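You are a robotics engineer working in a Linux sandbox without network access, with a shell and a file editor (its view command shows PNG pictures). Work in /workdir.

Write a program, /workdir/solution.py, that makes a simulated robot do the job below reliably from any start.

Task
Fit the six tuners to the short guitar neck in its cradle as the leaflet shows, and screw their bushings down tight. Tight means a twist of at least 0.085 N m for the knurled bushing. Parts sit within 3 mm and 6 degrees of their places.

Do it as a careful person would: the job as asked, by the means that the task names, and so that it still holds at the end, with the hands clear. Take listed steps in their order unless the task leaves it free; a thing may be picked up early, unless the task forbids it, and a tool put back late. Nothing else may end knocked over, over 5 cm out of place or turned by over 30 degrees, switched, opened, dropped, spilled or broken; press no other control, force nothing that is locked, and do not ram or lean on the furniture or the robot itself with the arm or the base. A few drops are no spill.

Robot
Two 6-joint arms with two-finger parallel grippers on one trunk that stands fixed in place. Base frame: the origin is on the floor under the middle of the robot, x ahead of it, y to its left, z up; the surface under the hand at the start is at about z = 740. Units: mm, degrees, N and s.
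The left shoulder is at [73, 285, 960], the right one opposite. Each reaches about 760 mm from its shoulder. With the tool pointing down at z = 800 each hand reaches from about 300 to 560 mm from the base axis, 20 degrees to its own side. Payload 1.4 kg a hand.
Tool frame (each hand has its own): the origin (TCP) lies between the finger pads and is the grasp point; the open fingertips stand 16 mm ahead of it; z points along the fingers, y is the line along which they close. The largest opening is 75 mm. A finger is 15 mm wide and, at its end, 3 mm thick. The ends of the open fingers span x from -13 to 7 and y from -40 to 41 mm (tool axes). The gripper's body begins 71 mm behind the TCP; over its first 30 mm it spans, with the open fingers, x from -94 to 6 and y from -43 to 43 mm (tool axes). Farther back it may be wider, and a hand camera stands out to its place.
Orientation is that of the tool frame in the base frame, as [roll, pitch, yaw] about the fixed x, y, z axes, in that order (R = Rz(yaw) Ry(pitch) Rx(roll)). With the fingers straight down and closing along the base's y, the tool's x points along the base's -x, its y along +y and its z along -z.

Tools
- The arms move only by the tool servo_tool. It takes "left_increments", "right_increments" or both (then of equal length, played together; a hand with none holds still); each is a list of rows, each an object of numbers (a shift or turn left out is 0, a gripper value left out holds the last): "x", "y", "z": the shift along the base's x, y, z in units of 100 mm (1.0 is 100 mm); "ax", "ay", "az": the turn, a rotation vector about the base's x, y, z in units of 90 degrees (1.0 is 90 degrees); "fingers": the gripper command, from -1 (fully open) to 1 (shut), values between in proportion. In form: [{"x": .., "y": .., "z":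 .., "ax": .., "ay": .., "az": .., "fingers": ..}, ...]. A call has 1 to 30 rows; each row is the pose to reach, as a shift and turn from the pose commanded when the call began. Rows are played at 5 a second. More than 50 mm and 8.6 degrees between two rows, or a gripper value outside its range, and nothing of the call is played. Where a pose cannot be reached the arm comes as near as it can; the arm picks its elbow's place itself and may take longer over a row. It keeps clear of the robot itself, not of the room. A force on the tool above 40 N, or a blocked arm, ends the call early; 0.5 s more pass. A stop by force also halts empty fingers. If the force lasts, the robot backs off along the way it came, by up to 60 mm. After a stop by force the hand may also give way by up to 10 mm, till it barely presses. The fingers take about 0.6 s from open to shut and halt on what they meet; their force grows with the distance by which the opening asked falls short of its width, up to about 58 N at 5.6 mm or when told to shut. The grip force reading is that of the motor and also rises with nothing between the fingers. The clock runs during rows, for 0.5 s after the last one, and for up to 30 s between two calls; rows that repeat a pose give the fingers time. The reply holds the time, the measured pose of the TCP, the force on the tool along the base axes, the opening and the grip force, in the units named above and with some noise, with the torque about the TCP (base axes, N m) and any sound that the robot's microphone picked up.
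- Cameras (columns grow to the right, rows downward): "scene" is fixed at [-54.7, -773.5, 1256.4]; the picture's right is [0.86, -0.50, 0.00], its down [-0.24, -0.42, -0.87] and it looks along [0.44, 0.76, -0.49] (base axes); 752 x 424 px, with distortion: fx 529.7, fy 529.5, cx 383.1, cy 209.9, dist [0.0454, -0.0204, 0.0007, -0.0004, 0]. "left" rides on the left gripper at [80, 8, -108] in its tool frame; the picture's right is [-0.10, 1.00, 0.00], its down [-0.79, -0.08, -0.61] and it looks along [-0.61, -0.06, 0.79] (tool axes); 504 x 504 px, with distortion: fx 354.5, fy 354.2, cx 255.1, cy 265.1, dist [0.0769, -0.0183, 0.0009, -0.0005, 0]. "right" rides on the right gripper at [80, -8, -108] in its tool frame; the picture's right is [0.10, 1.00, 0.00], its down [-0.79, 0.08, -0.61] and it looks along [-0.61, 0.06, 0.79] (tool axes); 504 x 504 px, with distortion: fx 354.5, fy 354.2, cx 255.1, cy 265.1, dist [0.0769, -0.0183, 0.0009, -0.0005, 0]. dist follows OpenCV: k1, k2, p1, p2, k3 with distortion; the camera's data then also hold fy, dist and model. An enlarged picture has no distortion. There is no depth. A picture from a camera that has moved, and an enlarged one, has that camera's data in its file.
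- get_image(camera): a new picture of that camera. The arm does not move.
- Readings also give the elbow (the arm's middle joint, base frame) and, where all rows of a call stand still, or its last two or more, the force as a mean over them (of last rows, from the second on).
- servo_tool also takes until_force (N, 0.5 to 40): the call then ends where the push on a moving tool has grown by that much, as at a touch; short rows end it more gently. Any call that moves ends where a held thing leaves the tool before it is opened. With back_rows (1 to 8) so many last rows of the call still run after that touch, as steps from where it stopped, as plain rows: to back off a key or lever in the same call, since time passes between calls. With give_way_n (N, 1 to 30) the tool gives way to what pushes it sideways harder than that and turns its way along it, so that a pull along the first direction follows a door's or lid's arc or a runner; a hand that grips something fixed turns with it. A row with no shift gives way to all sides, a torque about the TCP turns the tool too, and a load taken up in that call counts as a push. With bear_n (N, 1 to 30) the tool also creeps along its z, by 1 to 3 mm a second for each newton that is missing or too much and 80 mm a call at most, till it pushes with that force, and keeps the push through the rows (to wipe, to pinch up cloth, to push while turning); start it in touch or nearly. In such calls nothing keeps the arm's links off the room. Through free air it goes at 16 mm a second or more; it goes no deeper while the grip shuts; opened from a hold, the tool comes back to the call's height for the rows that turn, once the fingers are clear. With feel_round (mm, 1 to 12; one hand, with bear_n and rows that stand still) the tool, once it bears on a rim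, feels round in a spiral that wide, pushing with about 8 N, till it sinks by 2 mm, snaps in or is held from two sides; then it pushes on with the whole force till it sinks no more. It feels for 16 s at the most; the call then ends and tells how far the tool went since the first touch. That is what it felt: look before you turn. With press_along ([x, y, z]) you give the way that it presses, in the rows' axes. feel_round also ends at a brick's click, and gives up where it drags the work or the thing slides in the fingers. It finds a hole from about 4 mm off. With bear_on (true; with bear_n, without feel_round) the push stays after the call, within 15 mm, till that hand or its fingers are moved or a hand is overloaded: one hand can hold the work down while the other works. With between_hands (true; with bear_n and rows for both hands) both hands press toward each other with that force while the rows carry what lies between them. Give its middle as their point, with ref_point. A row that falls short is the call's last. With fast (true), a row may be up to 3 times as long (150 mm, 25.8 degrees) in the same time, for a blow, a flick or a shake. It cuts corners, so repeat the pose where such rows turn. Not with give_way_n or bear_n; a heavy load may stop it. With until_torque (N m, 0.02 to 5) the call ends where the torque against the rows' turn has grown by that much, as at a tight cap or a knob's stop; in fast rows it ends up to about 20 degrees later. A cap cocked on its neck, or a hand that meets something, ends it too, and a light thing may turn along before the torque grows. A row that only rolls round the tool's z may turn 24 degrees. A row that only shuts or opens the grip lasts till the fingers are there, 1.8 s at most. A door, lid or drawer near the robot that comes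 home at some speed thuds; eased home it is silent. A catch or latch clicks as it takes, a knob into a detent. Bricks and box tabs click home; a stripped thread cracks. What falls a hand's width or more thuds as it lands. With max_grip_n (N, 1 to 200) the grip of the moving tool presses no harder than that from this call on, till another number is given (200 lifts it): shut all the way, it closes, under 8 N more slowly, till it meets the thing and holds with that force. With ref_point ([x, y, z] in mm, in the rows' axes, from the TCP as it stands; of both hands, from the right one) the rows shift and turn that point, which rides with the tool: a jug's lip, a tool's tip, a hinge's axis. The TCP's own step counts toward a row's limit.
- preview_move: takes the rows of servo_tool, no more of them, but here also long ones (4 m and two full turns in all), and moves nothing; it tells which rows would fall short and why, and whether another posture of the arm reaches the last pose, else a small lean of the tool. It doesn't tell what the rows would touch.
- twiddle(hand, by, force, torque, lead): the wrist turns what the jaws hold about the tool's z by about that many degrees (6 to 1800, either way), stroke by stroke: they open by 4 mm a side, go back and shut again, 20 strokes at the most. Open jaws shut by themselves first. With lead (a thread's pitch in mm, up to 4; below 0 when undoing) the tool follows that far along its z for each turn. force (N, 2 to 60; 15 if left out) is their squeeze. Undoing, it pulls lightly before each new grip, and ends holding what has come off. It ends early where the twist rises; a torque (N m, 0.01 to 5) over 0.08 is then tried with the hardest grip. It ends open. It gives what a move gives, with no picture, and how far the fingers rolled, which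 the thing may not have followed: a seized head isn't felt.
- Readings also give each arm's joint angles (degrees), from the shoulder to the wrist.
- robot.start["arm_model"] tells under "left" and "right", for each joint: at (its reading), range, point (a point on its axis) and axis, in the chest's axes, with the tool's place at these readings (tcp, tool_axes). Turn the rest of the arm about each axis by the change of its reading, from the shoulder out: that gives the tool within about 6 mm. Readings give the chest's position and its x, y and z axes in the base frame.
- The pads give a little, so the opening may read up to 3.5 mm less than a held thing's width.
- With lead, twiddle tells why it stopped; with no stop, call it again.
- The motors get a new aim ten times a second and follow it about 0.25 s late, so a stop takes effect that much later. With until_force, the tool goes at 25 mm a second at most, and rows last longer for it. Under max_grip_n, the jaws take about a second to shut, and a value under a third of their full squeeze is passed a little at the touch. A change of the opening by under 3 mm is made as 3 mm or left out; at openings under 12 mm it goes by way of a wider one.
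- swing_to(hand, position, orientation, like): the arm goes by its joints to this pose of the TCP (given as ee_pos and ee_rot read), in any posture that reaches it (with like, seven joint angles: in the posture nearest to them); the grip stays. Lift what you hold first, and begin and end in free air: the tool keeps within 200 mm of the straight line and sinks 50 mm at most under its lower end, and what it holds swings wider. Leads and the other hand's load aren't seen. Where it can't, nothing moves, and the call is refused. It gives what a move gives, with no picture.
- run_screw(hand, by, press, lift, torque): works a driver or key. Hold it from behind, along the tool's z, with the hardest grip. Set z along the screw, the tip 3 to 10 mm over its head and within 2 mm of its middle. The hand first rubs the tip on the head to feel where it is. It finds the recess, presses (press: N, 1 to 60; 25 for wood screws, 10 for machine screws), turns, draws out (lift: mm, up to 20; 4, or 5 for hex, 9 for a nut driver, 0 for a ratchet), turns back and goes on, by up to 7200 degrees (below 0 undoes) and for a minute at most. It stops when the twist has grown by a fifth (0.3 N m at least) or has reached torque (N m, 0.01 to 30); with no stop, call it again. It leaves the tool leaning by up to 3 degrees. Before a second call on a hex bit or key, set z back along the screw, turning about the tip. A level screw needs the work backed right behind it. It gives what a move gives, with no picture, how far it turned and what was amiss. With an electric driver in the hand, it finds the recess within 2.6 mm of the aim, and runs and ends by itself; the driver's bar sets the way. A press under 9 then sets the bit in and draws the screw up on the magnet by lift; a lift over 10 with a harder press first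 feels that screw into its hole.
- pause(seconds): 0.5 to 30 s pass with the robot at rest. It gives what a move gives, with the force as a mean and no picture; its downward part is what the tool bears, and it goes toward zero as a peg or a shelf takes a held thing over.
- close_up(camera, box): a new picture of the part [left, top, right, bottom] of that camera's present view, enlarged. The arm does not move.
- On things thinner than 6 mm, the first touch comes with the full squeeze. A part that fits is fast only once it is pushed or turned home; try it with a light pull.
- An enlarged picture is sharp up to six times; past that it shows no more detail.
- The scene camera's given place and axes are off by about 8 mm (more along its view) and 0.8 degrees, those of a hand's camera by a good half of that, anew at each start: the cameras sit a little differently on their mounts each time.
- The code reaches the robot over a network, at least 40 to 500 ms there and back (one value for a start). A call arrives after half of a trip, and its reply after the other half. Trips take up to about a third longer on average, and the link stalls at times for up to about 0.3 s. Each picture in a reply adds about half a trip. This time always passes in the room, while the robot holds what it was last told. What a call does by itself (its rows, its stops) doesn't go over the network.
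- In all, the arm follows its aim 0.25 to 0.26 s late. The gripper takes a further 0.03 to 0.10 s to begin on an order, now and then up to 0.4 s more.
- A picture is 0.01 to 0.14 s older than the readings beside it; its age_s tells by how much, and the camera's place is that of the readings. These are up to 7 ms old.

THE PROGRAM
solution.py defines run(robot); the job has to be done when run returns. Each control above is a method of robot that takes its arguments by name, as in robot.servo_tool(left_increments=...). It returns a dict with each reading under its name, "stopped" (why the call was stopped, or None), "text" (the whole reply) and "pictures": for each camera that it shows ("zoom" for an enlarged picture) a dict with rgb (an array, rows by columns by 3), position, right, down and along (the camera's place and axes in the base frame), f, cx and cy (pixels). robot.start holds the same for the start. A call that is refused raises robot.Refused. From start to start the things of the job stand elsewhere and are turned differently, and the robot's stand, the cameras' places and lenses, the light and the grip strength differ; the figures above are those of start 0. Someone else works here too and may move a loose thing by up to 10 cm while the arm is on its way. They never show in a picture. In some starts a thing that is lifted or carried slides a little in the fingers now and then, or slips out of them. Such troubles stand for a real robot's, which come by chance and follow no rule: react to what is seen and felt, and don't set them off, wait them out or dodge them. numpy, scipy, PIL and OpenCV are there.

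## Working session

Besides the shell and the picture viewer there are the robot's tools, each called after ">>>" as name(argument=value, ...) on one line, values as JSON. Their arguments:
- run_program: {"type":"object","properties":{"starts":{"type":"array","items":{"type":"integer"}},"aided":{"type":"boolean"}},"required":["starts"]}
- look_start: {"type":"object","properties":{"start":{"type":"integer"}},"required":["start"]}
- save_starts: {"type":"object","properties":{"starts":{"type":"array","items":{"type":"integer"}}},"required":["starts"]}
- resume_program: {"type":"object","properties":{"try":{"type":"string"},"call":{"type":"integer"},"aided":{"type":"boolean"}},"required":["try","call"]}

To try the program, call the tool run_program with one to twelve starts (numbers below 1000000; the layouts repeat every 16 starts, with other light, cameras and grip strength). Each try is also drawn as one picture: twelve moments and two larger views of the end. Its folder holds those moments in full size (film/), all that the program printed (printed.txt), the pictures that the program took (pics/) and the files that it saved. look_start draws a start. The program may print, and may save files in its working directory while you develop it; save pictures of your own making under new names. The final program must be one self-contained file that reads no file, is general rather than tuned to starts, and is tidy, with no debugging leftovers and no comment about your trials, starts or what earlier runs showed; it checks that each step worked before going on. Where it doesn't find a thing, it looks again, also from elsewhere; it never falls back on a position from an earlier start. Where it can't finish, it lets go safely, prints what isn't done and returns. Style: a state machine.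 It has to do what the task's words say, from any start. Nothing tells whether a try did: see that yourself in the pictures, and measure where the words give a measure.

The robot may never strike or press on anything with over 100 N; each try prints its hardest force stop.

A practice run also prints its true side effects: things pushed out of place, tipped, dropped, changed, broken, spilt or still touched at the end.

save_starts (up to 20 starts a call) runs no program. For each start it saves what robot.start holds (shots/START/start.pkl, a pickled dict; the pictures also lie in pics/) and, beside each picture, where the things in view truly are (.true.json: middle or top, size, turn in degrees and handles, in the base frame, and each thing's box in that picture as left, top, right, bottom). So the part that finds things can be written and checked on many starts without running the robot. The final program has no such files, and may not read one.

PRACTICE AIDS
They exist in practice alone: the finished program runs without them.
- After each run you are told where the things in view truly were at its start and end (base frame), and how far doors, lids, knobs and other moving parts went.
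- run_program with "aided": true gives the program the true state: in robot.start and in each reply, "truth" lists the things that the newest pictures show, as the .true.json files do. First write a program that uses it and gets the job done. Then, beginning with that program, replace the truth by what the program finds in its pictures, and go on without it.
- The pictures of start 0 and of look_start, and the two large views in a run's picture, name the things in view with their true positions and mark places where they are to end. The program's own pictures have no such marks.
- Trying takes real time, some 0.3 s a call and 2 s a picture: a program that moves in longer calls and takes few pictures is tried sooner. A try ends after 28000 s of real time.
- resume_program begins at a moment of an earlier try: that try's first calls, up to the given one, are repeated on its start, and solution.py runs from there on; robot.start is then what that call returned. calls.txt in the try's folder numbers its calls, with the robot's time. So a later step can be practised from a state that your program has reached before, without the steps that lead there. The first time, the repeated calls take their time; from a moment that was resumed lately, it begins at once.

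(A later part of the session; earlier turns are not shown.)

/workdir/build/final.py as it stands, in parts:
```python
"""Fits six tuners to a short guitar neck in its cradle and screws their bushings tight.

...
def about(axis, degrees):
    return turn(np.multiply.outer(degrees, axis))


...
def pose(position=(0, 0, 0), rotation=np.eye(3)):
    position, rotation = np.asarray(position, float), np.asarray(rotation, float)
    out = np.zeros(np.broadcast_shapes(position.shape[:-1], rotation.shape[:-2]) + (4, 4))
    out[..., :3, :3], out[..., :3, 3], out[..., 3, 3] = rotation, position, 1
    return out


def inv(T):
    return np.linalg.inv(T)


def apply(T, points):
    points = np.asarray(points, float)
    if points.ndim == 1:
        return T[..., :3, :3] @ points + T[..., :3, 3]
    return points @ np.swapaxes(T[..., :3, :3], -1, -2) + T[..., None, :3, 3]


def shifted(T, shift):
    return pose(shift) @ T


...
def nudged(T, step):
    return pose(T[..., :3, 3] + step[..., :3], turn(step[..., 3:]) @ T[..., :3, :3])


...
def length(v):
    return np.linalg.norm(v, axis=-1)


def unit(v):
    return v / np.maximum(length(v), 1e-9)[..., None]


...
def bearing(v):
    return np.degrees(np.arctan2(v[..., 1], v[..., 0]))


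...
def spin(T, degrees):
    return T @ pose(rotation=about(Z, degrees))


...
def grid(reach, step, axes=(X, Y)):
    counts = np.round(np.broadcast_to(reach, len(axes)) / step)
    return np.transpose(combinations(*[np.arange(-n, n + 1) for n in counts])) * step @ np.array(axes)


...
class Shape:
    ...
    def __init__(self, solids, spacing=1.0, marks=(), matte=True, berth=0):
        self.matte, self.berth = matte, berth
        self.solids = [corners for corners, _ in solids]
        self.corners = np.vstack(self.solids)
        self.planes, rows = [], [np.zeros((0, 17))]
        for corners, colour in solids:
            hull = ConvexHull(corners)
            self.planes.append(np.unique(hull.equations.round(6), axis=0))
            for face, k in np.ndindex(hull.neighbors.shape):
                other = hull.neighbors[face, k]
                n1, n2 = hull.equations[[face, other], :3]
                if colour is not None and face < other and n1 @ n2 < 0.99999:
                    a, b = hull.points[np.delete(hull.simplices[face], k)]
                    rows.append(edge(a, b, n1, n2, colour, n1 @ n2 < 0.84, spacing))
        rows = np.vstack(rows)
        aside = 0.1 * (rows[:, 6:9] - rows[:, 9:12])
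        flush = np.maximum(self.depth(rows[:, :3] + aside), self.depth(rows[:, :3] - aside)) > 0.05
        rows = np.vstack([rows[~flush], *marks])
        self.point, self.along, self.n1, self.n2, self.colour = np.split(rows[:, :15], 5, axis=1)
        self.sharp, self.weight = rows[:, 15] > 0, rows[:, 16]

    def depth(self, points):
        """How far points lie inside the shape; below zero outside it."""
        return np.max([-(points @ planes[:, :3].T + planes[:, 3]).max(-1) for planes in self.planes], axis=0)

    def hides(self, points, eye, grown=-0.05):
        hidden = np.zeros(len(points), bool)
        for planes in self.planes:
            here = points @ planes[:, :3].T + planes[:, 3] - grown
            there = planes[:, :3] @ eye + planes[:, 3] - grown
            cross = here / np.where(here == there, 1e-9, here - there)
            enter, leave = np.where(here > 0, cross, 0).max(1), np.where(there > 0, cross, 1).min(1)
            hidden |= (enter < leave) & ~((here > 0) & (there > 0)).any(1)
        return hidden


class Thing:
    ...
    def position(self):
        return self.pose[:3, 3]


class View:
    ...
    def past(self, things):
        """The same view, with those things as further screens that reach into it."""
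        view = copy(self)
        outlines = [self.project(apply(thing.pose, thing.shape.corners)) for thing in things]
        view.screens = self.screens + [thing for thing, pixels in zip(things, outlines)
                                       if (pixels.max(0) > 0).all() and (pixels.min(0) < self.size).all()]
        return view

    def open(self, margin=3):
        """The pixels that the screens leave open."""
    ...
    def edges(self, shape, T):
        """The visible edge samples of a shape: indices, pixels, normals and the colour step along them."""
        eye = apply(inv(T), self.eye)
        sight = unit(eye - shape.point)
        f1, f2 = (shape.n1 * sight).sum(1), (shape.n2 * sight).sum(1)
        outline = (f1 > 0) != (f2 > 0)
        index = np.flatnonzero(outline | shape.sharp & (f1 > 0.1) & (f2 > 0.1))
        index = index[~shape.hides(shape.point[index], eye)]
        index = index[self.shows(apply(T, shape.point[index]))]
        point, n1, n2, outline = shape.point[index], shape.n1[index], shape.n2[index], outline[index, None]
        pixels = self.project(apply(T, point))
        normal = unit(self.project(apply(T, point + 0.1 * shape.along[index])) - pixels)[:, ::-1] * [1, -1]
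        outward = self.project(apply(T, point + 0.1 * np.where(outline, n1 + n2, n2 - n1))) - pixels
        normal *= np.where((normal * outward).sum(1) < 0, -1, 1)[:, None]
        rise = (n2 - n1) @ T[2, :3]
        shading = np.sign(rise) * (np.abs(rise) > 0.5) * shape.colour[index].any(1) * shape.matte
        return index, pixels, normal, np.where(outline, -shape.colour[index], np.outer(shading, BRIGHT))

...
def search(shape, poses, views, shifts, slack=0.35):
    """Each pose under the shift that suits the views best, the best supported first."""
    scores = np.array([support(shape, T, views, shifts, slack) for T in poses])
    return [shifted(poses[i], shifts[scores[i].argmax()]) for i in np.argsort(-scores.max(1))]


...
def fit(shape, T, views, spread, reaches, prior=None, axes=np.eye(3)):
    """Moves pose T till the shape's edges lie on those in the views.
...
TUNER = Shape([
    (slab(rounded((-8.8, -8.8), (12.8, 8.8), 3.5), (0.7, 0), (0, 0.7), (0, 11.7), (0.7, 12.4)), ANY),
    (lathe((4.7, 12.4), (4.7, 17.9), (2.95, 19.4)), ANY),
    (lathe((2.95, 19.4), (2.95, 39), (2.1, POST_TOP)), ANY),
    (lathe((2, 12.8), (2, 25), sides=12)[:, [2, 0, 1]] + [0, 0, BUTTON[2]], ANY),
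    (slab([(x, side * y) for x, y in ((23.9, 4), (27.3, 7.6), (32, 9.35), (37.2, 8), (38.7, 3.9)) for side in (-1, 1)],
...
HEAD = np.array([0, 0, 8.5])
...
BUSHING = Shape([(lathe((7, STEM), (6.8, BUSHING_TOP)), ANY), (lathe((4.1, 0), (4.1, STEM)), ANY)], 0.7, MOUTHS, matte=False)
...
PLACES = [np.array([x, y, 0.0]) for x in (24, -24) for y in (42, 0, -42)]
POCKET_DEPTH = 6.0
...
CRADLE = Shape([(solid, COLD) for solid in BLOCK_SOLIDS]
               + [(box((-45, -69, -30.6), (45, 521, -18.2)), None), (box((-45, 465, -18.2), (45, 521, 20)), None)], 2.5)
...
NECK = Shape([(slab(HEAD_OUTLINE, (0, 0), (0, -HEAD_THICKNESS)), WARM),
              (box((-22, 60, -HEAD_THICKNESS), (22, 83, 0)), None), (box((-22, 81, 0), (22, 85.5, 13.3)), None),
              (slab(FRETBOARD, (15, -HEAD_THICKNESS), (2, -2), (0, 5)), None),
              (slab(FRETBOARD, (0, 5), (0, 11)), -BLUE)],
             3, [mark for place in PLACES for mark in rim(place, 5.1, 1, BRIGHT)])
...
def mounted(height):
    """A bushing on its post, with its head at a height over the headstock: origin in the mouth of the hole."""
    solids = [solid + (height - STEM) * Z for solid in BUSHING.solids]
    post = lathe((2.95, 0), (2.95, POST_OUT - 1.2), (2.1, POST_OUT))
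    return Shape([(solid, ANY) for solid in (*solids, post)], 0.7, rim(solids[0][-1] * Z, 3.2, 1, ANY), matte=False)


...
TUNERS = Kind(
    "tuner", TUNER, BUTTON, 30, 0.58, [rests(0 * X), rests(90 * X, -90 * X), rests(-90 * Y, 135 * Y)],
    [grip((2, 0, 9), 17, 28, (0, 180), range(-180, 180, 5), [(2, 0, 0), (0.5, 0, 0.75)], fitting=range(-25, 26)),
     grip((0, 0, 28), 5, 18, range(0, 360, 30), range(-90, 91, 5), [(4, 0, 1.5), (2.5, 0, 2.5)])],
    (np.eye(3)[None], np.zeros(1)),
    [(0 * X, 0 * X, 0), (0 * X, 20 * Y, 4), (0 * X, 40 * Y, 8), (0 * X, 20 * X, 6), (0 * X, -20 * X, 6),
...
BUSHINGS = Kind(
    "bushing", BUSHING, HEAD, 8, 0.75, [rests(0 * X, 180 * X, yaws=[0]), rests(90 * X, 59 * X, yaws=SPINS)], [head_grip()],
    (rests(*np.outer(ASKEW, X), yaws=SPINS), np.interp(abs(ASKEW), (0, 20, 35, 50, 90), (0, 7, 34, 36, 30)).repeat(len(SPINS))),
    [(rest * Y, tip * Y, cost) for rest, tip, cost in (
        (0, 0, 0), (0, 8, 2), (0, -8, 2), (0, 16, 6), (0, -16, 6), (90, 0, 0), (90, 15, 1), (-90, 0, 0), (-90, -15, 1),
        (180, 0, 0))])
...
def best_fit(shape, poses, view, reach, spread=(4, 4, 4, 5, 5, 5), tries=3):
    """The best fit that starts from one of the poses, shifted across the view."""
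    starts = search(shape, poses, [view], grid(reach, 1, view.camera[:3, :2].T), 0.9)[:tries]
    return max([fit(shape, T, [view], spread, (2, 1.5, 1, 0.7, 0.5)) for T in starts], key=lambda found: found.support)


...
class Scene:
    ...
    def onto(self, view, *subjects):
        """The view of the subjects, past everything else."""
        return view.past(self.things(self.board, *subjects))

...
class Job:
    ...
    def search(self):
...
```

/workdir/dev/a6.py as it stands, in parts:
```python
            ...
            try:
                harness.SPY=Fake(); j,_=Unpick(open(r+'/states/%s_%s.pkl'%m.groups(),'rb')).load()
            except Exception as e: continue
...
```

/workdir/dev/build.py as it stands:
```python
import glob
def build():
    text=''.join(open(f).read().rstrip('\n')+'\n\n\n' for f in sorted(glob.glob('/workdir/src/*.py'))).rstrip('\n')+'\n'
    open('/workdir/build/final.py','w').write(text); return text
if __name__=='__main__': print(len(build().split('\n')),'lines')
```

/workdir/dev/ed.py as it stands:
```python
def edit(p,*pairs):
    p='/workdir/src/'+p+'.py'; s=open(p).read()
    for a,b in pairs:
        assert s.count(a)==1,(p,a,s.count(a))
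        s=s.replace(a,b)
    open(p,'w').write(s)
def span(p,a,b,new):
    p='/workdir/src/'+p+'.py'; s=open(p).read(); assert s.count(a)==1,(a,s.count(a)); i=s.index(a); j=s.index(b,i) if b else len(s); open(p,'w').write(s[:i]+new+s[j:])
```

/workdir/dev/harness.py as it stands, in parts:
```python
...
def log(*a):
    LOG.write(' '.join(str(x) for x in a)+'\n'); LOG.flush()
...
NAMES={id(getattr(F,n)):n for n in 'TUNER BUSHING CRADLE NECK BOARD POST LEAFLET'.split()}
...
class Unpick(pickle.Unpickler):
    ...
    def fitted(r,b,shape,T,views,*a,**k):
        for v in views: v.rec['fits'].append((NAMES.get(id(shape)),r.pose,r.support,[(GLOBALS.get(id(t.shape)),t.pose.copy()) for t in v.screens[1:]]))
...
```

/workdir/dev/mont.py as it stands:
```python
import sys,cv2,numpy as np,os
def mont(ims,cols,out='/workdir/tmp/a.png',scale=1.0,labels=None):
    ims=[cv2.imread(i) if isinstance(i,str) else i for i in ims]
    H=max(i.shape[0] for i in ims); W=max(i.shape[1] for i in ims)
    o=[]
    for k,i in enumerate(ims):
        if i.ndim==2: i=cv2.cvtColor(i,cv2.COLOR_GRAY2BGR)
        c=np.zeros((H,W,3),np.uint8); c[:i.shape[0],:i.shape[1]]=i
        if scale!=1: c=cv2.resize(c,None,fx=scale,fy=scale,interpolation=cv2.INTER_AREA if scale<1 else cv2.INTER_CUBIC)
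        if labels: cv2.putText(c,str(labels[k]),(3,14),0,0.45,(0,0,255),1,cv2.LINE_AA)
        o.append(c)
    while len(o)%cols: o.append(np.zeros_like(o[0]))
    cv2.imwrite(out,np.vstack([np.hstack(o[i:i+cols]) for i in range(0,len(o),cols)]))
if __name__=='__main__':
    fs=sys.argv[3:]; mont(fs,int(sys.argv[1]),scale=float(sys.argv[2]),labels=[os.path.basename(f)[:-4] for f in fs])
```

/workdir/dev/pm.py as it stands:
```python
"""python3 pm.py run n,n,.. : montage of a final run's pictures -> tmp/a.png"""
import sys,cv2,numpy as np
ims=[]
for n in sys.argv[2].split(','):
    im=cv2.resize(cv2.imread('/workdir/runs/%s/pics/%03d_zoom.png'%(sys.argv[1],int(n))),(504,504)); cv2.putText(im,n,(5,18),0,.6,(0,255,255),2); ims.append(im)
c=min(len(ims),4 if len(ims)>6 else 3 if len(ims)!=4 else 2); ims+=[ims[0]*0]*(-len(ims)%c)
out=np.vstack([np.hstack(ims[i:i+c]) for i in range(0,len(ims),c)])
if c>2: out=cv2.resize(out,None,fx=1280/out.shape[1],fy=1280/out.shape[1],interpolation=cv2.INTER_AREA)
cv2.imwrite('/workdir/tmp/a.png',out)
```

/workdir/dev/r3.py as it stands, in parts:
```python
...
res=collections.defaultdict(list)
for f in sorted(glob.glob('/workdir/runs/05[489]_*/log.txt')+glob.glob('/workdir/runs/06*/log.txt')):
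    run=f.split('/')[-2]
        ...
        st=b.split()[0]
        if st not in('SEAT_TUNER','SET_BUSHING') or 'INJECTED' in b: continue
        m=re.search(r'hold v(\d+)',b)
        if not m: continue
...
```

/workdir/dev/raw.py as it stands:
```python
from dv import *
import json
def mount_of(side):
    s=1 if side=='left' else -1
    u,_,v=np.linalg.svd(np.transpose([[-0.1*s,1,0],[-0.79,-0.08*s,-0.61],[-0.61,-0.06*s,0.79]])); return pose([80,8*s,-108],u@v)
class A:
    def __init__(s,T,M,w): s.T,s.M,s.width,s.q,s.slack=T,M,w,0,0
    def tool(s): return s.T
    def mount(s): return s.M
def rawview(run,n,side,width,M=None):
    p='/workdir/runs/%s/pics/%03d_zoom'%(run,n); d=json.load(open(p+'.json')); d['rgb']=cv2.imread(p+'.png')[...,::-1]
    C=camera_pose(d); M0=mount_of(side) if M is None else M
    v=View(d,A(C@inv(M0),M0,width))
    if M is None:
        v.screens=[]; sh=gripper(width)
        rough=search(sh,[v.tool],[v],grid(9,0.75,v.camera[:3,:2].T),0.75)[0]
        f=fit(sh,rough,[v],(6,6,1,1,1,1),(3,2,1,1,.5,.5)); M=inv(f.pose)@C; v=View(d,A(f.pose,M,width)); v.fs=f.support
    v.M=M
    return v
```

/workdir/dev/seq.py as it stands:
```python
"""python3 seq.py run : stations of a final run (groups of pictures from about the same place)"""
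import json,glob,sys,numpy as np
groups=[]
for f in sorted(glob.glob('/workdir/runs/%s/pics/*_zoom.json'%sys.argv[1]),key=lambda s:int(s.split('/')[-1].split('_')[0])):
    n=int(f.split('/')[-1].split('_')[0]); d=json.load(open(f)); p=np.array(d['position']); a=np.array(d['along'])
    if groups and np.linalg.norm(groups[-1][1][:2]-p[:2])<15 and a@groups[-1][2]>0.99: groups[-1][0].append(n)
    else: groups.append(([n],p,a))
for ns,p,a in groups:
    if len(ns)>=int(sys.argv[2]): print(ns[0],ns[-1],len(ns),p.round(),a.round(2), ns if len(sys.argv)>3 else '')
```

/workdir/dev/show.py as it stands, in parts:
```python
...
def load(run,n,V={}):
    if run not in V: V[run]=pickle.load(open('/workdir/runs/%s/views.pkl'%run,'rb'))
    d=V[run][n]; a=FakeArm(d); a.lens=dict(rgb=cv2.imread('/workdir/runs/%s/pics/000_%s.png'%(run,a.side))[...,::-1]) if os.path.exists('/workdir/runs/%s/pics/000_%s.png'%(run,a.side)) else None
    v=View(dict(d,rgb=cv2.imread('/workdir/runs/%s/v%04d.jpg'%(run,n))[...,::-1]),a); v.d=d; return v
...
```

```bash
cd /workdir/dev; python3 - <<'E'
from ed import *
edit('3_vision',
('''        self.matte, self.berth = matte, berth
        self.solids = [corners for corners, _ in solids]
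''','''        self.berth = berth
        self.solids = [corners for corners, _ in solids]
'''),
('''        rows = np.vstack([rows[~flush], *marks])
        self.point, self.along, self.n1, self.n2, self.colour = np.split(rows[:, :15], 5, axis=1)
        self.sharp, self.weight = rows[:, 15] > 0, rows[:, 16]
''','''        rows = np.vstack([rows[~flush], *marks])
        self.take_samples(np.c_[rows, np.full(len(rows), matte)])

    def take_samples(self, rows):
        self.rows = rows
        self.point, self.along, self.n1, self.n2, self.colour = np.split(rows[:, :15], 5, axis=1)
        self.sharp, self.weight, self.matte = rows[:, 15] > 0, rows[:, 16], rows[:, 17]

    def joined(self, things, weight):
        """This shape together with things whose poses are given in its frame, and whose edges count by a weight."""
        whole, rows = copy(self), [self.rows]
        for thing in things:
            shape, T = thing.shape, thing.pose
            whole.planes = whole.planes + [planes @ inv(T) for planes in shape.planes]
            directions = np.hstack([direction @ T[:3, :3].T for direction in (shape.along, shape.n1, shape.n2)])
            rows.append(np.c_[apply(T, shape.point), directions, shape.rows[:, 12:] * [1, 1, 1, 1, weight, 1]])
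        whole.take_samples(np.vstack(rows))
        return whole
'''),
("shape.colour[index].any(1) * shape.matte\n","shape.colour[index].any(1) * shape.matte[index]\n"))
E
cd ..; python3 dev/build.py; ls runs/059_start112 | head -8; cd dev; cat > r4.py <<'E'
from harness import *
from show import load
import re,collections
def local(sc,thing,view,marks,subjects,w):
    shape=thing.shape.joined(marks,w) if w else thing.shape
    views=[sc.onto(view,thing,*(subjects if w else ()))]
    starts=thing.pose,search(shape,[thing.pose],views,grid(6,1),0.7)[0]
    return max([fit(shape,T,views,(3,3,1,.3,.3,.5),(2,1,.7,.5),thing.pose) for T in starts],key=lambda f:f.support)
res=[]; t0=time.time()
for f in sorted(glob.glob('/workdir/runs/05[89]_*/log.txt')+glob.glob('/workdir/runs/06[1-5]_*/log.txt'))[int(sys.argv[1])::2]:
    run=f.split('/')[-2]
    for b in open(f).read().split('== ')[1:]:
        st=b.split()[0]
        if st not in('SEAT_TUNER','SET_BUSHING') or 'INJECTED' in b: continue
        ns=[int(x) for x in re.findall(r'hold v(\d+)',b)]
        if not ns: continue
        try: job,_=Unpick(open(f.replace('log.txt','states/%s_%s.pkl'%(st,b.split()[1][1:])),'rb')).load(); v=load(run,ns[0])
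        except Exception as e: continue
        sc=job.scene; part=job.hold.thing
        if not sc.fitted(part.kind) or not v.d['truth']: continue
        T=v.tool; lean=np.degrees(np.arctan2(-T[2,0],-T[2,2]))
        if abs(lean)<3 and hash(run+b[:30])%3: continue
        for n in ns[1:3]+ns[4:6]:
            v=load(run,n); name=NAMES[id(part.shape)]
            fs=[x for x in v.d['fits'] if x[0]==name]; part.pose=max(fs,key=lambda x:x[2])[1]
            tr=[t for t in v.d['truth'] if ('sealed' if st=='SEAT_TUNER' else 'knurled') in t['name']]
            if not tr: continue
            tp=np.array(min(tr,key=lambda t:length(np.subtract(t['centre'],part.middle)))['centre'])
            ref=[t for t in v.d['truth'] if t['name']==('neck cradle' if st=='SEAT_TUNER' else 'short guitar neck')]
            if st=='SEAT_TUNER':
                thing=sc.cradle; subj=list(sc.fitted(TUNERS).values()); marks=[Thing(TUNER,inv(thing.pose)@p.pose) for p in subj]
            else:
                thing=sc.neck; B=sc.fitted(BUSHINGS); subj=list(B.values())+[sc.fitted(TUNERS)[k] for k in B]; marks=[Thing(mounted(7),pose(PLACES[k])) for k in B]
            out=[]
            for w in (0,0.15,0.4,1):
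                fd=local(sc,thing,v,marks,subj,w); out.append(np.r_[part.middle-apply(fd.pose,PLACES[job.place]),fd.support])
            res.append(dict(run=run,st=st,n=n,lean=lean,place=job.place,tp=tp,out=np.array(out),ref=ref[0] if ref else None,k=len(marks),sight=unit(part.middle-v.eye)))
    print(run,len(res),time.time()-t0,flush=True)
pickle.dump(res,open('../tmp/r4_%s.pkl'%sys.argv[1],'wb'))
E
(OMP_NUM_THREADS=1 timeout 560 python3 r4.py 0 | tail -2) & (OMP_NUM_THREADS=1 timeout 560 python3 r4.py 1 | tail -2); wait
```

```text
2344 lines
calls.txt
film.png
log.txt
printed.txt
solution.py
states
v0000.jpg
v0001.jpg
065_start232 44 34.343130588531494
065_start239 52 42.37256407737732
065_start227 50 36.51048231124878
065_start236 58 44.85645127296448
```

```bash
cd /workdir/dev; python3 - <<'E'
from harness import *
from show import load
import traceback
for f in (sorted(glob.glob('/workdir/runs/059_start112/states/SEAT*'))[0],sorted(glob.glob('/workdir/runs/058_start100/states/SEAT*'))[0]):
    try: job,_=Unpick(open(f,'rb')).load(); print('ok'); v=load(f.split('/')[3],70); print(v.d['truth'][:1])
    except Exception: print(traceback.format_exc()[-400:])
E
```

```text
Traceback (most recent call last):
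  File "<stdin>", line 4, in <module>
IndexError: list index out of range
```

```bash
cd /workdir/runs; for r in 054_start22 058_start100 059_start112 061_start209 065_start224; do echo $r $(ls $r/states | wc -l) $(ls $r | grep -c jpg) $(ls $r | grep pkl); done; ls -d 06[1-5]*; python3 - <<'E'
import pickle
V=pickle.load(open('/workdir/runs/059_start112/views.pkl','rb')); d=V[75]; print(d.keys()); print([(f[0],round(f[2],2),[s[0] for s in f[3]]) for f in d['fits']]); print(d['truth'][:2])
E
```

```text
054_start22 20 297 views.pkl
058_start100 36 315 views.pkl
059_start112 14 235 views.pkl
061_start209 63 249 views.pkl
065_start224 133 450 views.pkl
061_start209
061_start212
061_start213
062_start209
063_start209
064_start213
065_start224
065_start225
065_start227
065_start232
065_start236
065_start239
dict_keys(['f', 'cx', 'cy', 'side', 'q', 'slack', 'width', 'errors', 'mount', 'call', 'truth', 'point', 'size', 'fits', 'pic'])
[('TUNER', np.float64(0.76), ['TRUNK', 'CRADLE', 'NECK', 'TUNER', 'BUSHING', 'BUSHING']), ('CRADLE', np.float64(0.62), ['TRUNK', 'NECK', 'TUNER', 'TUNER', 'BUSHING', 'BUSHING']), ('CRADLE', np.float64(0.62), ['TRUNK', 'NECK', 'TUNER', 'TUNER', 'BUSHING', 'BUSHING'])]
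[{'name': 'short guitar neck', 'centre': [472.0, 124.0, 753.0], 'size': [596.0, 75.0, 26.0], 'yaw': -88.0, 'tilt': 0, 'foot_top_z': [740.0, 766.0]}, {'name': 'sealed tuner', 'centre': [332.0, -445.0, 760.0], 'size': [19.0, 48.0, 40.0], 'yaw': -9.0, 'tilt': 0, 'foot_top_z': [740.0, 780.0]}]
```

```bash
cd /workdir/dev; cat > r4.py <<'E'
from harness import *
from show import load
import re,zlib
res=[]; t0=time.time()
for f in sorted(glob.glob('/workdir/runs/05[489]_*/log.txt')+glob.glob('/workdir/runs/06[1-5]_*/log.txt'))[int(sys.argv[1])::2]:
    run=f.split('/')[-2]
    if not os.path.exists(f.replace('log.txt','views.pkl')): continue
    for b in open(f).read().split('== ')[1:]:
        st=b.split()[0]
        if st not in('SEAT_TUNER','SET_BUSHING') or 'INJECTED' in b: continue
        ns=[int(x) for x in re.findall(r'hold v(\d+)',b)]
        if not ns: continue
        v=load(run,ns[0]); T=v.tool; lean=np.degrees(np.arctan2(-T[2,0],-T[2,2]))
        if abs(lean)<3 and zlib.crc32((run+b[:30]).encode())%3: continue
        name,big,word=('TUNER','CRADLE','sealed') if st=='SEAT_TUNER' else ('BUSHING','NECK','knurled')
        for n in ns[1:3]+ns[4:6]:
            v=load(run,n); shape=getattr(F,name)
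            held=max([x for x in v.d['fits'] if x[0]==name],key=lambda x:x[2]); bf=[x for x in v.d['fits'] if x[0]==big]
            P0=[T for k,T in held[3] if k==big]
            if not bf or not P0: continue
            P0=P0[0]; things=[Thing(getattr(F,k),T) for k,T in bf[0][3] if k]
            middle=apply(held[1],(shape.corners.min(0)+shape.corners.max(0))/2)
            at=lambda t:int(length(apply(P0,PLACES)[:,:2]-t.position[:2]).argmin())
            on=lambda t:length(apply(P0,PLACES)[at(t),:2]-t.position[:2])<5 and length(t.position-held[1][:3,3])>15
            parts=[t for t in things if t.shape is shape and on(t)]
            if not parts: continue
            if st=='SEAT_TUNER': subj=parts; marks=[Thing(TUNER,inv(P0)@p.pose) for p in parts]
            else: ks=[at(p) for p in parts]; subj=parts+[t for t in things if t.shape is TUNER and at(t) in ks]; marks=[Thing(mounted(7),pose(PLACES[k])) for k in ks]
            tr=[t for t in v.d['truth'] if word in t['name']]
            if not tr: continue
            tp=np.array(min(tr,key=lambda t:length(np.subtract(t['centre'],middle)))['centre'])
            ref=[t for t in v.d['truth'] if t['name']==('neck cradle' if st=='SEAT_TUNER' else 'short guitar neck')]
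            place=at(Thing(shape,held[1])); out=[]
            for w in (0,0.15,0.4,1):
                S=getattr(F,big).joined(marks,w) if w else getattr(F,big); views=[v.past([t for t in things if not(w and t in subj)])]
                starts=P0,search(S,[P0],views,grid(6,1),0.7)[0]
                fd=max([fit(S,T,views,(3,3,1,.3,.3,.5),(2,1,.7,.5),P0) for T in starts],key=lambda f:f.support)
                out.append(np.r_[middle-apply(fd.pose,PLACES[place]),fd.support])
            res.append(dict(run=run,st=st,n=n,lean=lean,place=place,tp=tp,out=np.array(out),ref=ref[0] if ref else None,k=len(marks),sight=unit(middle-v.eye)))
    print(run,len(res),time.time()-t0,flush=True); pickle.dump(res,open('../tmp/r4_%s.pkl'%sys.argv[1],'wb'))
E
(OMP_NUM_THREADS=1 timeout 500 python3 r4.py 0 | tail -1) & (OMP_NUM_THREADS=1 timeout 500 python3 r4.py 1 | tail -1); wait
cat > r5.py <<'E'
from dv import *
R=sum([pickle.load(open('../tmp/r4_%d.pkl'%i,'rb')) for i in (0,1)],[])
refs={}
for r in R:
    if r['ref']: refs[r['run'],r['st']]=r['ref']
for st in('SEAT_TUNER','SET_BUSHING'):
    E=[];L=[];S=[];I=[]
    for r in R:
        if r['st']!=st: continue
        ref=r['ref'] or refs.get((r['run'],st))
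        if not ref: continue
        c=np.array(ref['centre'],float)
        true=c+(PLACES[r['place']]+([0,-225,5.6] if st=='SEAT_TUNER' else [0,-217,0]))
        e=r['out'][:,:3]-(r['tp']-true)
        # the touch-down miss: along the sight the error is felt out later, so keep raw xy and the part across the sight
        s=r['sight']; E.append(np.c_[e[:,:2],(e-e[:,2:3]*s/s[2])[:,:2]]); L.append(r['lean']); S.append(r['out'][:,3]); I.append((r['run'],r['n']))
    E,L,S=map(np.array,(E,L,S)); print(st,len(E),'median',np.median(E[:,0],0))
    E=E-np.median(E,0)
    for name,m in(('lean<-7',L<-7),('mid',abs(L)<=7),('7..17',(L>7)&(L<=17)),('>17',L>17)):
        if m.any():
            d=length(E[m][...,:2]); print(' ',name,m.sum(),'rms xy',np.sqrt((d**2).mean(0)),'share>1.8',(d>1.8).mean(0),'max',d.max(0),'support',S[m].mean(0),S[m].min(0))
E
python3 r5.py
```

```text
065_start236 282 165.79759907722473
065_start239 286 174.8598563671112
SEAT_TUNER 292 median [-0.06 -0.1  -1.48 -0.2 ]
  lean<-7 10 rms xy [0.7  0.5  0.52 0.54] share>1.8 [0. 0. 0. 0.] max [1.67 0.65 0.65 0.7 ] support [0.61 0.57 0.64 0.71] [0.38 0.36 0.53 0.63]
  mid 188 rms xy [0.61 0.62 0.63 0.64] share>1.8 [0.01 0.01 0.01 0.01] max [2.04 1.94 1.88 1.85] support [0.53 0.54 0.62 0.69] [0.06 0.33 0.48 0.53]
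  7..17 42 rms xy [0.5  0.51 0.5  0.49] share>1.8 [0. 0. 0. 0.] max [0.87 0.98 1.05 1.07] support [0.55 0.52 0.59 0.66] [0.35 0.42 0.49 0.55]
  >17 52 rms xy [0.61 0.66 0.72 0.74] share>1.8 [0. 0. 0. 0.] max [1.16 1.37 1.46 1.59] support [0.58 0.56 0.62 0.69] [0.38 0.42 0.47 0.54]
SET_BUSHING 276 median [-0.19 -0.06 -0.29 -0.04]
  lean<-7 120 rms xy [0.94 0.89 0.9  0.92] share>1.8 [0.03 0.03 0.03 0.03] max [2.27 2.16 2.11 2.04] support [0.77 0.77 0.81 0.86] [0.46 0.56 0.63 0.72]
  mid 148 rms xy [0.98 0.97 0.98 1.  ] share>1.8 [0.04 0.05 0.05 0.06] max [2.52 2.57 2.57 2.58] support [0.81 0.81 0.83 0.87] [0.45 0.43 0.57 0.77]
  7..17 8 rms xy [0.74 0.75 0.71 0.72] share>1.8 [0. 0. 0. 0.] max [0.89 0.91 0.94 1.02] support [0.84 0.83 0.84 0.87] [0.81 0.8  0.81 0.82]
```

```bash
cd /workdir/dev; python3 - <<'E'
import glob,re
for f in sorted(glob.glob('/workdir/runs/05[489]_*/log.txt')+glob.glob('/workdir/runs/06*/log.txt')):
    for b in open(f).read().split('== ')[1:]:
        if b.startswith('SET_BUSHING') and len(re.findall(r'sink 3\.5',b))>=7:
            L=b.split('\n'); print(f.split('/')[-2],L[0],len(re.findall(r'sink 3\.5',b)),re.findall(r'hold v(\d+)',b)[0], [l[:70] for l in L if 'PRINT' in l])
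E
grep -A42 "== SET_BUSHING" ../runs/065_start224/log.txt | grep -B42 -m1 "zzzz" ; awk '/== SET_BUSHING/{buf=""} {buf=buf"\n"$0} /won.t go into/{print buf; exit}' ../runs/065_start224/log.txt | grep -v "local" | cut -c1-175 | head -24
```

```text
054_start18 SET_BUSHING [569 t=1022 real=1872 pics=226] 11 226 ['PRINT Trouble in SET_BUSHING: the bushing has slid in the fingers']
054_start18 SET_BUSHING [657 t=1124 real=2066 pics=263] 7 263 []
054_start22 SET_BUSHING [534 t=862 real=1758 pics=217] 8 217 ['PRINT Trouble in SET_BUSHING: the bushing has slid in the fingers']
061_start212 SET_BUSHING [567 t=841 real=833 pics=229] 7 229 []
065_start224 SET_BUSHING [761 t=1192 real=1670 pics=334] 13 334 ["PRINT Trouble in SET_BUSHING: the bushing won't go into its place"]
065_start224 SET_BUSHING [857 t=1279 real=1870 pics=375] 10 375 []

== SET_BUSHING [761 t=1192 real=1670 pics=334]
  hold v334 B0.83 w12.7 offset [-2.3  1.6 17.7] change [ 0.1 -0.1  0.1  0.3  0.4  0.1] at [ 292.1 -148.7  832.2] t0.9 b-45 | bush[292, -148, 839] y63 t7
  hold v335 B0.81 w12.7 offset [-2.4  1.6 17.6] change [-0.1 -0.  -0.   0.1 -0.2  0. ] at [ 292.7 -148.6  817.9] t0.6 b-45 | bush[292, -148, 825] y63 t6
  hold v336 B0.80 w12.7 offset [-2.2  1.6 17.7] change [ 0.1 -0.1  0.1  0.2  0.6  0.1] at [ 294.4 -147.9  809.6] t0.5 b-45 | bush[294, -147, 817] y63 t6
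  sink 3.5 False lag [-0.7  1.1  2.8] F [ 1.49 -0.59  6.26] before 0.3
  hold v337 B0.81 w12.7 offset [-2.2  1.6 17.7] change [ 0.1 -0.   0.1  0.3  0.5  0.1] at [ 292.6 -147.5  804.3] t0.5 b-45 | bush[292, -147, 812] y63 t6
  hold v338 B0.82 w12.7 offset [-2.2  1.6 17.3] change [-0.  -0.  -0.   0.2 -0.2  0.1] at [ 292.9 -149.2  819.2] t0.6 b-45 | bush[292, -149, 826] y63 t7
  hold v339 B0.81 w12.7 offset [-2.1  1.6 17.3] change [ 0.  -0.1  0.   0.3 -0.   0.1] at [ 293.4 -149.1  809.3] t0.1 b-45 | bush[292, -148, 816] y62 t7
  sink 3.5 False lag [-1.5  1.6  3.5] F [ 0.32 -0.82  7.09] before 1.2
  hold v340 B0.84 w12.5 offset [-2.   1.6 17.4] change [ 0.1 -0.   0.1  0.4 -0.2  0.1] at [ 292.1 -147.5  804.8] t0.9 b-45 | bush[291, -147, 812] y63 t9
  hold v341 B0.84 w12.5 offset [-2.3  1.7 17.4] change [-0.1  0.  -0.1  0.3 -1.1  0.1] at [ 293.5 -148.7  818.6] t0.8 b-45 | bush[293, -149, 825] y63 t8
  hold v342 B0.85 w12.5 offset [-2.2  1.6 17.5] change [ 0.1 -0.   0.   0.5 -0.3  0.1] at [ 291.4 -148.1  809.4] t1.1 b-45 | bush[290, -147, 816] y63 t9
  sink 3.5 False lag [-1.6  2.1  3.2] F [-0.71 -1.31  6.65] before 2.5
  hold v343 B0.85 w12.5 offset [-2.2  1.7 17.5] change [ 0.1  0.   0.   0.4 -0.2  0.1] at [ 292.  -146.9  804.5] t1.0 b-45 | bush[291, -147, 812] y63 t8
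  hold v344 B0.85 w12.5 offset [-2.2  1.6 17.4] change [-0.  -0.  -0.   0.3 -0.8  0.1] at [ 293.4 -149.3  818. ] t0.6 b-45 | bush[293, -149, 825] y63 t8
  hold v345 B0.85 w12.5 offset [-2.2  1.6 17.4] change [ 0.  -0.   0.   0.4 -0.6  0.1] at [ 293.5 -148.1  809.4] t0.3 b-45 | bush[292, -147, 816] y63 t8
  sink 3.5 False lag [-1.6  1.9  3.1] F [ 0.89 -0.69  7.05] before 1.4
  hold v346 B0.84 w12.5 offset [-2.1  1.6 17.4] change [ 0.1 -0.1  0.1  0.4 -0.2  0.1] at [ 292.  -147.6  804.6] t1.2 b-46 | bush[291, -147, 812] y62 t9
  hold v347 B0.85 w12.5 offset [-2.3  1.6 17.4] change [-0.1 -0.  -0.   0.3 -1.1  0.1] at [ 293.2 -148.8  818.3] t0.9 b-45 | bush[293, -149, 825] y63 t8
  hold v348 B0.82 w12.5 offset [-2.2  1.7 17.4] change [-0.   0.  -0.   0.3 -0.8  0.1] at [ 292.3 -148.2  809.5] t0.3 b-45 | bush[291, -147, 816] y63 t9
  sink 3.5 False lag [-1.4  1.4  3.2] F [-1.52 -2.33  6.75] before 1.8
  hold v349 B0.86 w12.5 offset [-2.1  1.6 17.5] change [ 0.1  0.   0.1  0.4 -0.2  0.1] at [ 291.2 -147.2  804.5] t1.5 b-45 | bush[291, -147, 812] y62 t9
  hold v350 B0.85 w12.5 offset [-2.2  1.6 17.4] change [-0.  -0.  -0.   0.3 -0.9  0.1] at [ 293.2 -148.7  818.5] t0.7 b-45 | bush[292, -149, 825] y63 t9
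```

```bash
cd /workdir/dev; cat > r6.py <<'E'
from raw import *
import glob
rng=np.random.default_rng(0)
def test(v,big,T0,marks,held,name,place):
    S=big.joined(marks,1); w=v.past([held])
    cands=[T for d in range(-15,16,5) for T in spin(shifted(T0,d*unit(T0[:3,3]-v.eye)),range(-4,5,2))]
    ref=max([fit(S,T,[w],(8,8,8,3,3,3),(4,3,2,1,.7,.5)) for T in search(S,cands,[w],grid(24,1.5,v.camera[:3,:2].T),1)[:5]],key=lambda f:f.support)
    print(name,'ref %.2f'%ref.support,ref.pose[:3,3].round(1),'held at',apply(inv(ref.pose),held.position).round(1))
    screens=[Thing(m.shape,ref.pose@m.pose) for m in marks]
    for wt in (0,0.25):
        errs=[]; rng=np.random.default_rng(1)
        for k in range(8):
            P0=nudged(ref.pose,rng.normal(0,[2,2,.7,.2,.2,.3]))
            S=big.joined(marks,wt) if wt else big; views=[w.past([] if wt else [Thing(m.shape,P0@m.pose) for m in marks])]
            starts=P0,search(S,[P0],views,grid(6,1),0.7)[0]
            fd=max([fit(S,T,views,(3,3,1,.3,.3,.5),(2,1,.7,.5),P0) for T in starts],key=lambda f:f.support)
            errs.append(np.r_[(apply(fd.pose,PLACES[place])-apply(ref.pose,PLACES[place])),fd.support])
        errs=np.array(errs); print('   w',wt,'mean',errs.mean(0),'xy',length(errs[:,:2]).round(1))
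    return ref.pose
T0=pose([357,-22,794])
for n in (875,877,880,894):
    v=rawview('066_start313',n,'left',13)
    bf=best_fit(BUSHING,[pose(apply(v.tool,[0,0,12])-HEAD)],v,8,(3,3,3,6,6,1))
    test(v,NECK,T0,[Thing(mounted(7),pose(PLACES[k])) for k in (0,1,2,3,5)],Thing(BUSHING,bf.pose),n,4)
tun=lambda k:Thing(TUNER,pose(PLACES[k]-POCKET_DEPTH*Z,about(Z,bearing(PLACES[k]*X))))
for run,ns,C0,yaw,ks,place in (('066_start313',(224,226,241),[361,6,778],180,(0,1,2),3),('066_start312',(298,300,308),[366,45,772],0,(1,2,3,4,5),0)):
    for n in ns:
        v=rawview(run,n,'right',17)
        bf=best_fit(TUNER,[pose(apply(v.tool,[0,0,12])-about(Z,yaw)@[2,0,9],about(Z,yaw))],v,8,(4,4,4,6,6,6))
        test(v,CRADLE,pose(C0),[tun(k) for k in ks],Thing(TUNER,bf.pose),n,place)
E
python3 r6.py
```

```text
875 ref 0.96 [356.8 -22.8 793.7] held at [-24.    3.3  32.2]
   w 0 mean [0.04 0.4  0.66 0.85] xy [0.5 0.5 0.3 0.4 0.4 0.3 0.3 0.4]
   w 0.25 mean [0.01 0.14 0.32 0.93] xy [0.2 0.2 0.1 0.1 0.1 0.1 0.1 0.1]
877 ref 0.94 [356.6 -22.8 793.7] held at [-24.2   3.6  24.8]
   w 0 mean [0.05 0.45 0.7  0.84] xy [0.6 0.5 0.3 0.5 0.5 0.3 0.4 0.5]
   w 0.25 mean [0.02 0.13 0.29 0.9 ] xy [0.2 0.2 0.1 0.1 0.1 0.1 0.1 0.1]
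880 ref 0.94 [356.1 -22.4 793. ] held at [-22.4   2.   19.4]
   w 0 mean [0.05 0.43 0.62 0.85] xy [0.6 0.5 0.4 0.5 0.4 0.3 0.4 0.4]
   w 0.25 mean [0.02 0.19 0.33 0.91] xy [0.3 0.2 0.2 0.2 0.1 0.2 0.2 0.2]
894 ref 0.92 [356.5 -21.9 792.9] held at [-23.5   3.1  18.9]
   w 0 mean [0.   0.33 0.56 0.82] xy [0.5 0.4 0.2 0.4 0.4 0.1 0.3 0.3]
   w 0.25 mean [-0.    0.17  0.34  0.89] xy [0.3 0.2 0.1 0.2 0.1 0.1 0.1 0.2]
224 ref 0.65 [362.4   6.6 776.9] held at [-24.8  40.   10.5]
   w 0 mean [-0.11 -0.04  0.21  0.49] xy [0.1 0.1 0.1 0.2 0.1 0.1 0.1 0.1]
   w 0.25 mean [-0.12 -0.02  0.13  0.54] xy [0.1 0.1 0.1 0.2 0.2 0.1 0.  0.1]
226 ref 0.63 [361.6   6.8 776.8] held at [-22.8  42.3   5.7]
   w 0 mean [-0.1  -0.03  0.2   0.47] xy [0.1 0.1 0.1 0.2 0.1 0.2 0.  0.1]
   w 0.25 mean [ 0.03 -0.01  0.16  0.48] xy [0.1 0.1 0.1 0.2 0.1 0.9 0.  0. ]
241 ref 0.65 [360.7   8.3 777.5] held at [-21.9  41.8   2.9]
   w 0 mean [-0.1  -0.03  0.21  0.49] xy [0.1 0.1 0.1 0.2 0.1 0.1 0.  0.1]
   w 0.25 mean [-0.09 -0.02  0.11  0.53] xy [0.1 0.1 0.1 0.2 0.1 0.1 0.  0.1]
298 ref 0.72 [370.6  46.  768.7] held at [23.7 40.2 13.3]
   w 0 mean [ 0.46 -0.16  0.57  0.48] xy [1.1 0.3 0.5 0.3 0.3 1.  0.3 0.7]
   w 0.25 mean [ 0.23 -0.05  0.25  0.57] xy [0.  0.2 0.3 0.1 0.2 1.  0.4 0.4]
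300 ref 0.76 [370.3  46.6 768.6] held at [26.5 43.5  5.9]
   w 0 mean [ 0.62 -0.19  0.62  0.56] xy [1.  0.3 0.7 0.5 0.3 1.9 0.4 0.7]
   w 0.25 mean [ 0.11 -0.04  0.17  0.61] xy [0.1 0.1 0.2 0.4 0.5 1.2 0.4 0.2]
308 ref 0.75 [370.1  46.4 768.8] held at [26.4 42.7  3.9]
   w 0 mean [ 0.17 -0.22  0.66  0.55] xy [0.9 0.4 0.7 0.4 2.8 1.2 0.4 0.7]
   w 0.25 mean [ 0.09 -0.04  0.18  0.61] xy [0.1 0.1 0.2 0.4 0.5 1.2 0.3 0.1]
```

```bash
cd /workdir; python3 dev/seq.py 066_start317 4 x | cut -c1-170 | awk '$1>300' | head -70 | grep -v "^.*\] \[.*xx" | awk '{print}' | python3 -c "
import sys,re
for l in sys.stdin:
    ns=eval(l[l.rindex('['):]) if l.strip().endswith(']') else []
    if len(ns)>2 and ns[-1]-ns[0]>1.6*len(ns): print(l.strip())"
```

```text
1065 1099 14 [324. -71. 959.] [ 0.55  0.09 -0.83] [1065, 1066, 1067, 1068, 1071, 1074, 1079, 1081, 1083, 1085, 1088, 1090, 1092, 1099]
1101 1133 16 [323. -32. 960.] [ 0.55  0.08 -0.83] [1101, 1102, 1103, 1105, 1108, 1112, 1114, 1116, 1118, 1120, 1122, 1124, 1127, 1129, 1131, 1133]
```

```bash
cd /workdir; python3 dev/pm.py 066_start317 1065,1066,1074,1079,1081,1083,1101,1116; python3 dev/seq.py 066_start317 1 x | awk '$1>1020 && $1<1160' | cut -c1-120
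```

```text
1024 1027 4 [473. 640. 936.] [ 0.15 -0.8  -0.59] [1024, 1025, 1026, 1027]
1030 1042 13 [ 464. -505.  892.] [ 0.98  0.11 -0.17] [1030, 1031, 1032, 1033, 1034, 1035, 1036, 1037, 1038, 1039, 1040, 
1047 1047 1 [511. 397. 979.] [ 0.92  0.16 -0.35] [1047]
1050 1052 3 [227. 473. 969.] [ 0.58  0.24 -0.78] [1050, 1051, 1052]
1054 1054 1 [539. 521. 898.] [ 0.93 -0.34 -0.09] [1054]
1056 1056 1 [528. 259. 894.] [ 0.99 -0.1  -0.12] [1056]
1058 1058 1 [533. 332. 897.] [ 0.9   0.42 -0.12] [1058]
1060 1060 1 [505. 595. 867.] [ 0.94 -0.34 -0.11] [1060]
1062 1062 1 [580. 325. 896.] [ 0.9   0.41 -0.12] [1062]
1065 1099 14 [324. -71. 959.] [ 0.55  0.09 -0.83] [1065, 1066, 1067, 1068, 1071, 1074, 1079, 1081, 1083, 1085, 1088, 109
1101 1133 16 [323. -32. 960.] [ 0.55  0.08 -0.83] [1101, 1102, 1103, 1105, 1108, 1112, 1114, 1116, 1118, 1120, 1122, 112
1144 1144 1 [ 415. -130. 1001.] [ 0.01  0.59 -0.81] [1144]
1146 1147 2 [ 297.  -64. 1051.] [ 0.01  0.58 -0.81] [1146, 1147]
1149 1153 5 [ 363.  106. 1059.] [-0.2  -0.11 -0.97] [1149, 1150, 1151, 1152, 1153]
1155 1158 4 [ 418.  102. 1066.] [ 0.07 -0.12 -0.99] [1155, 1156, 1157, 1158]
```

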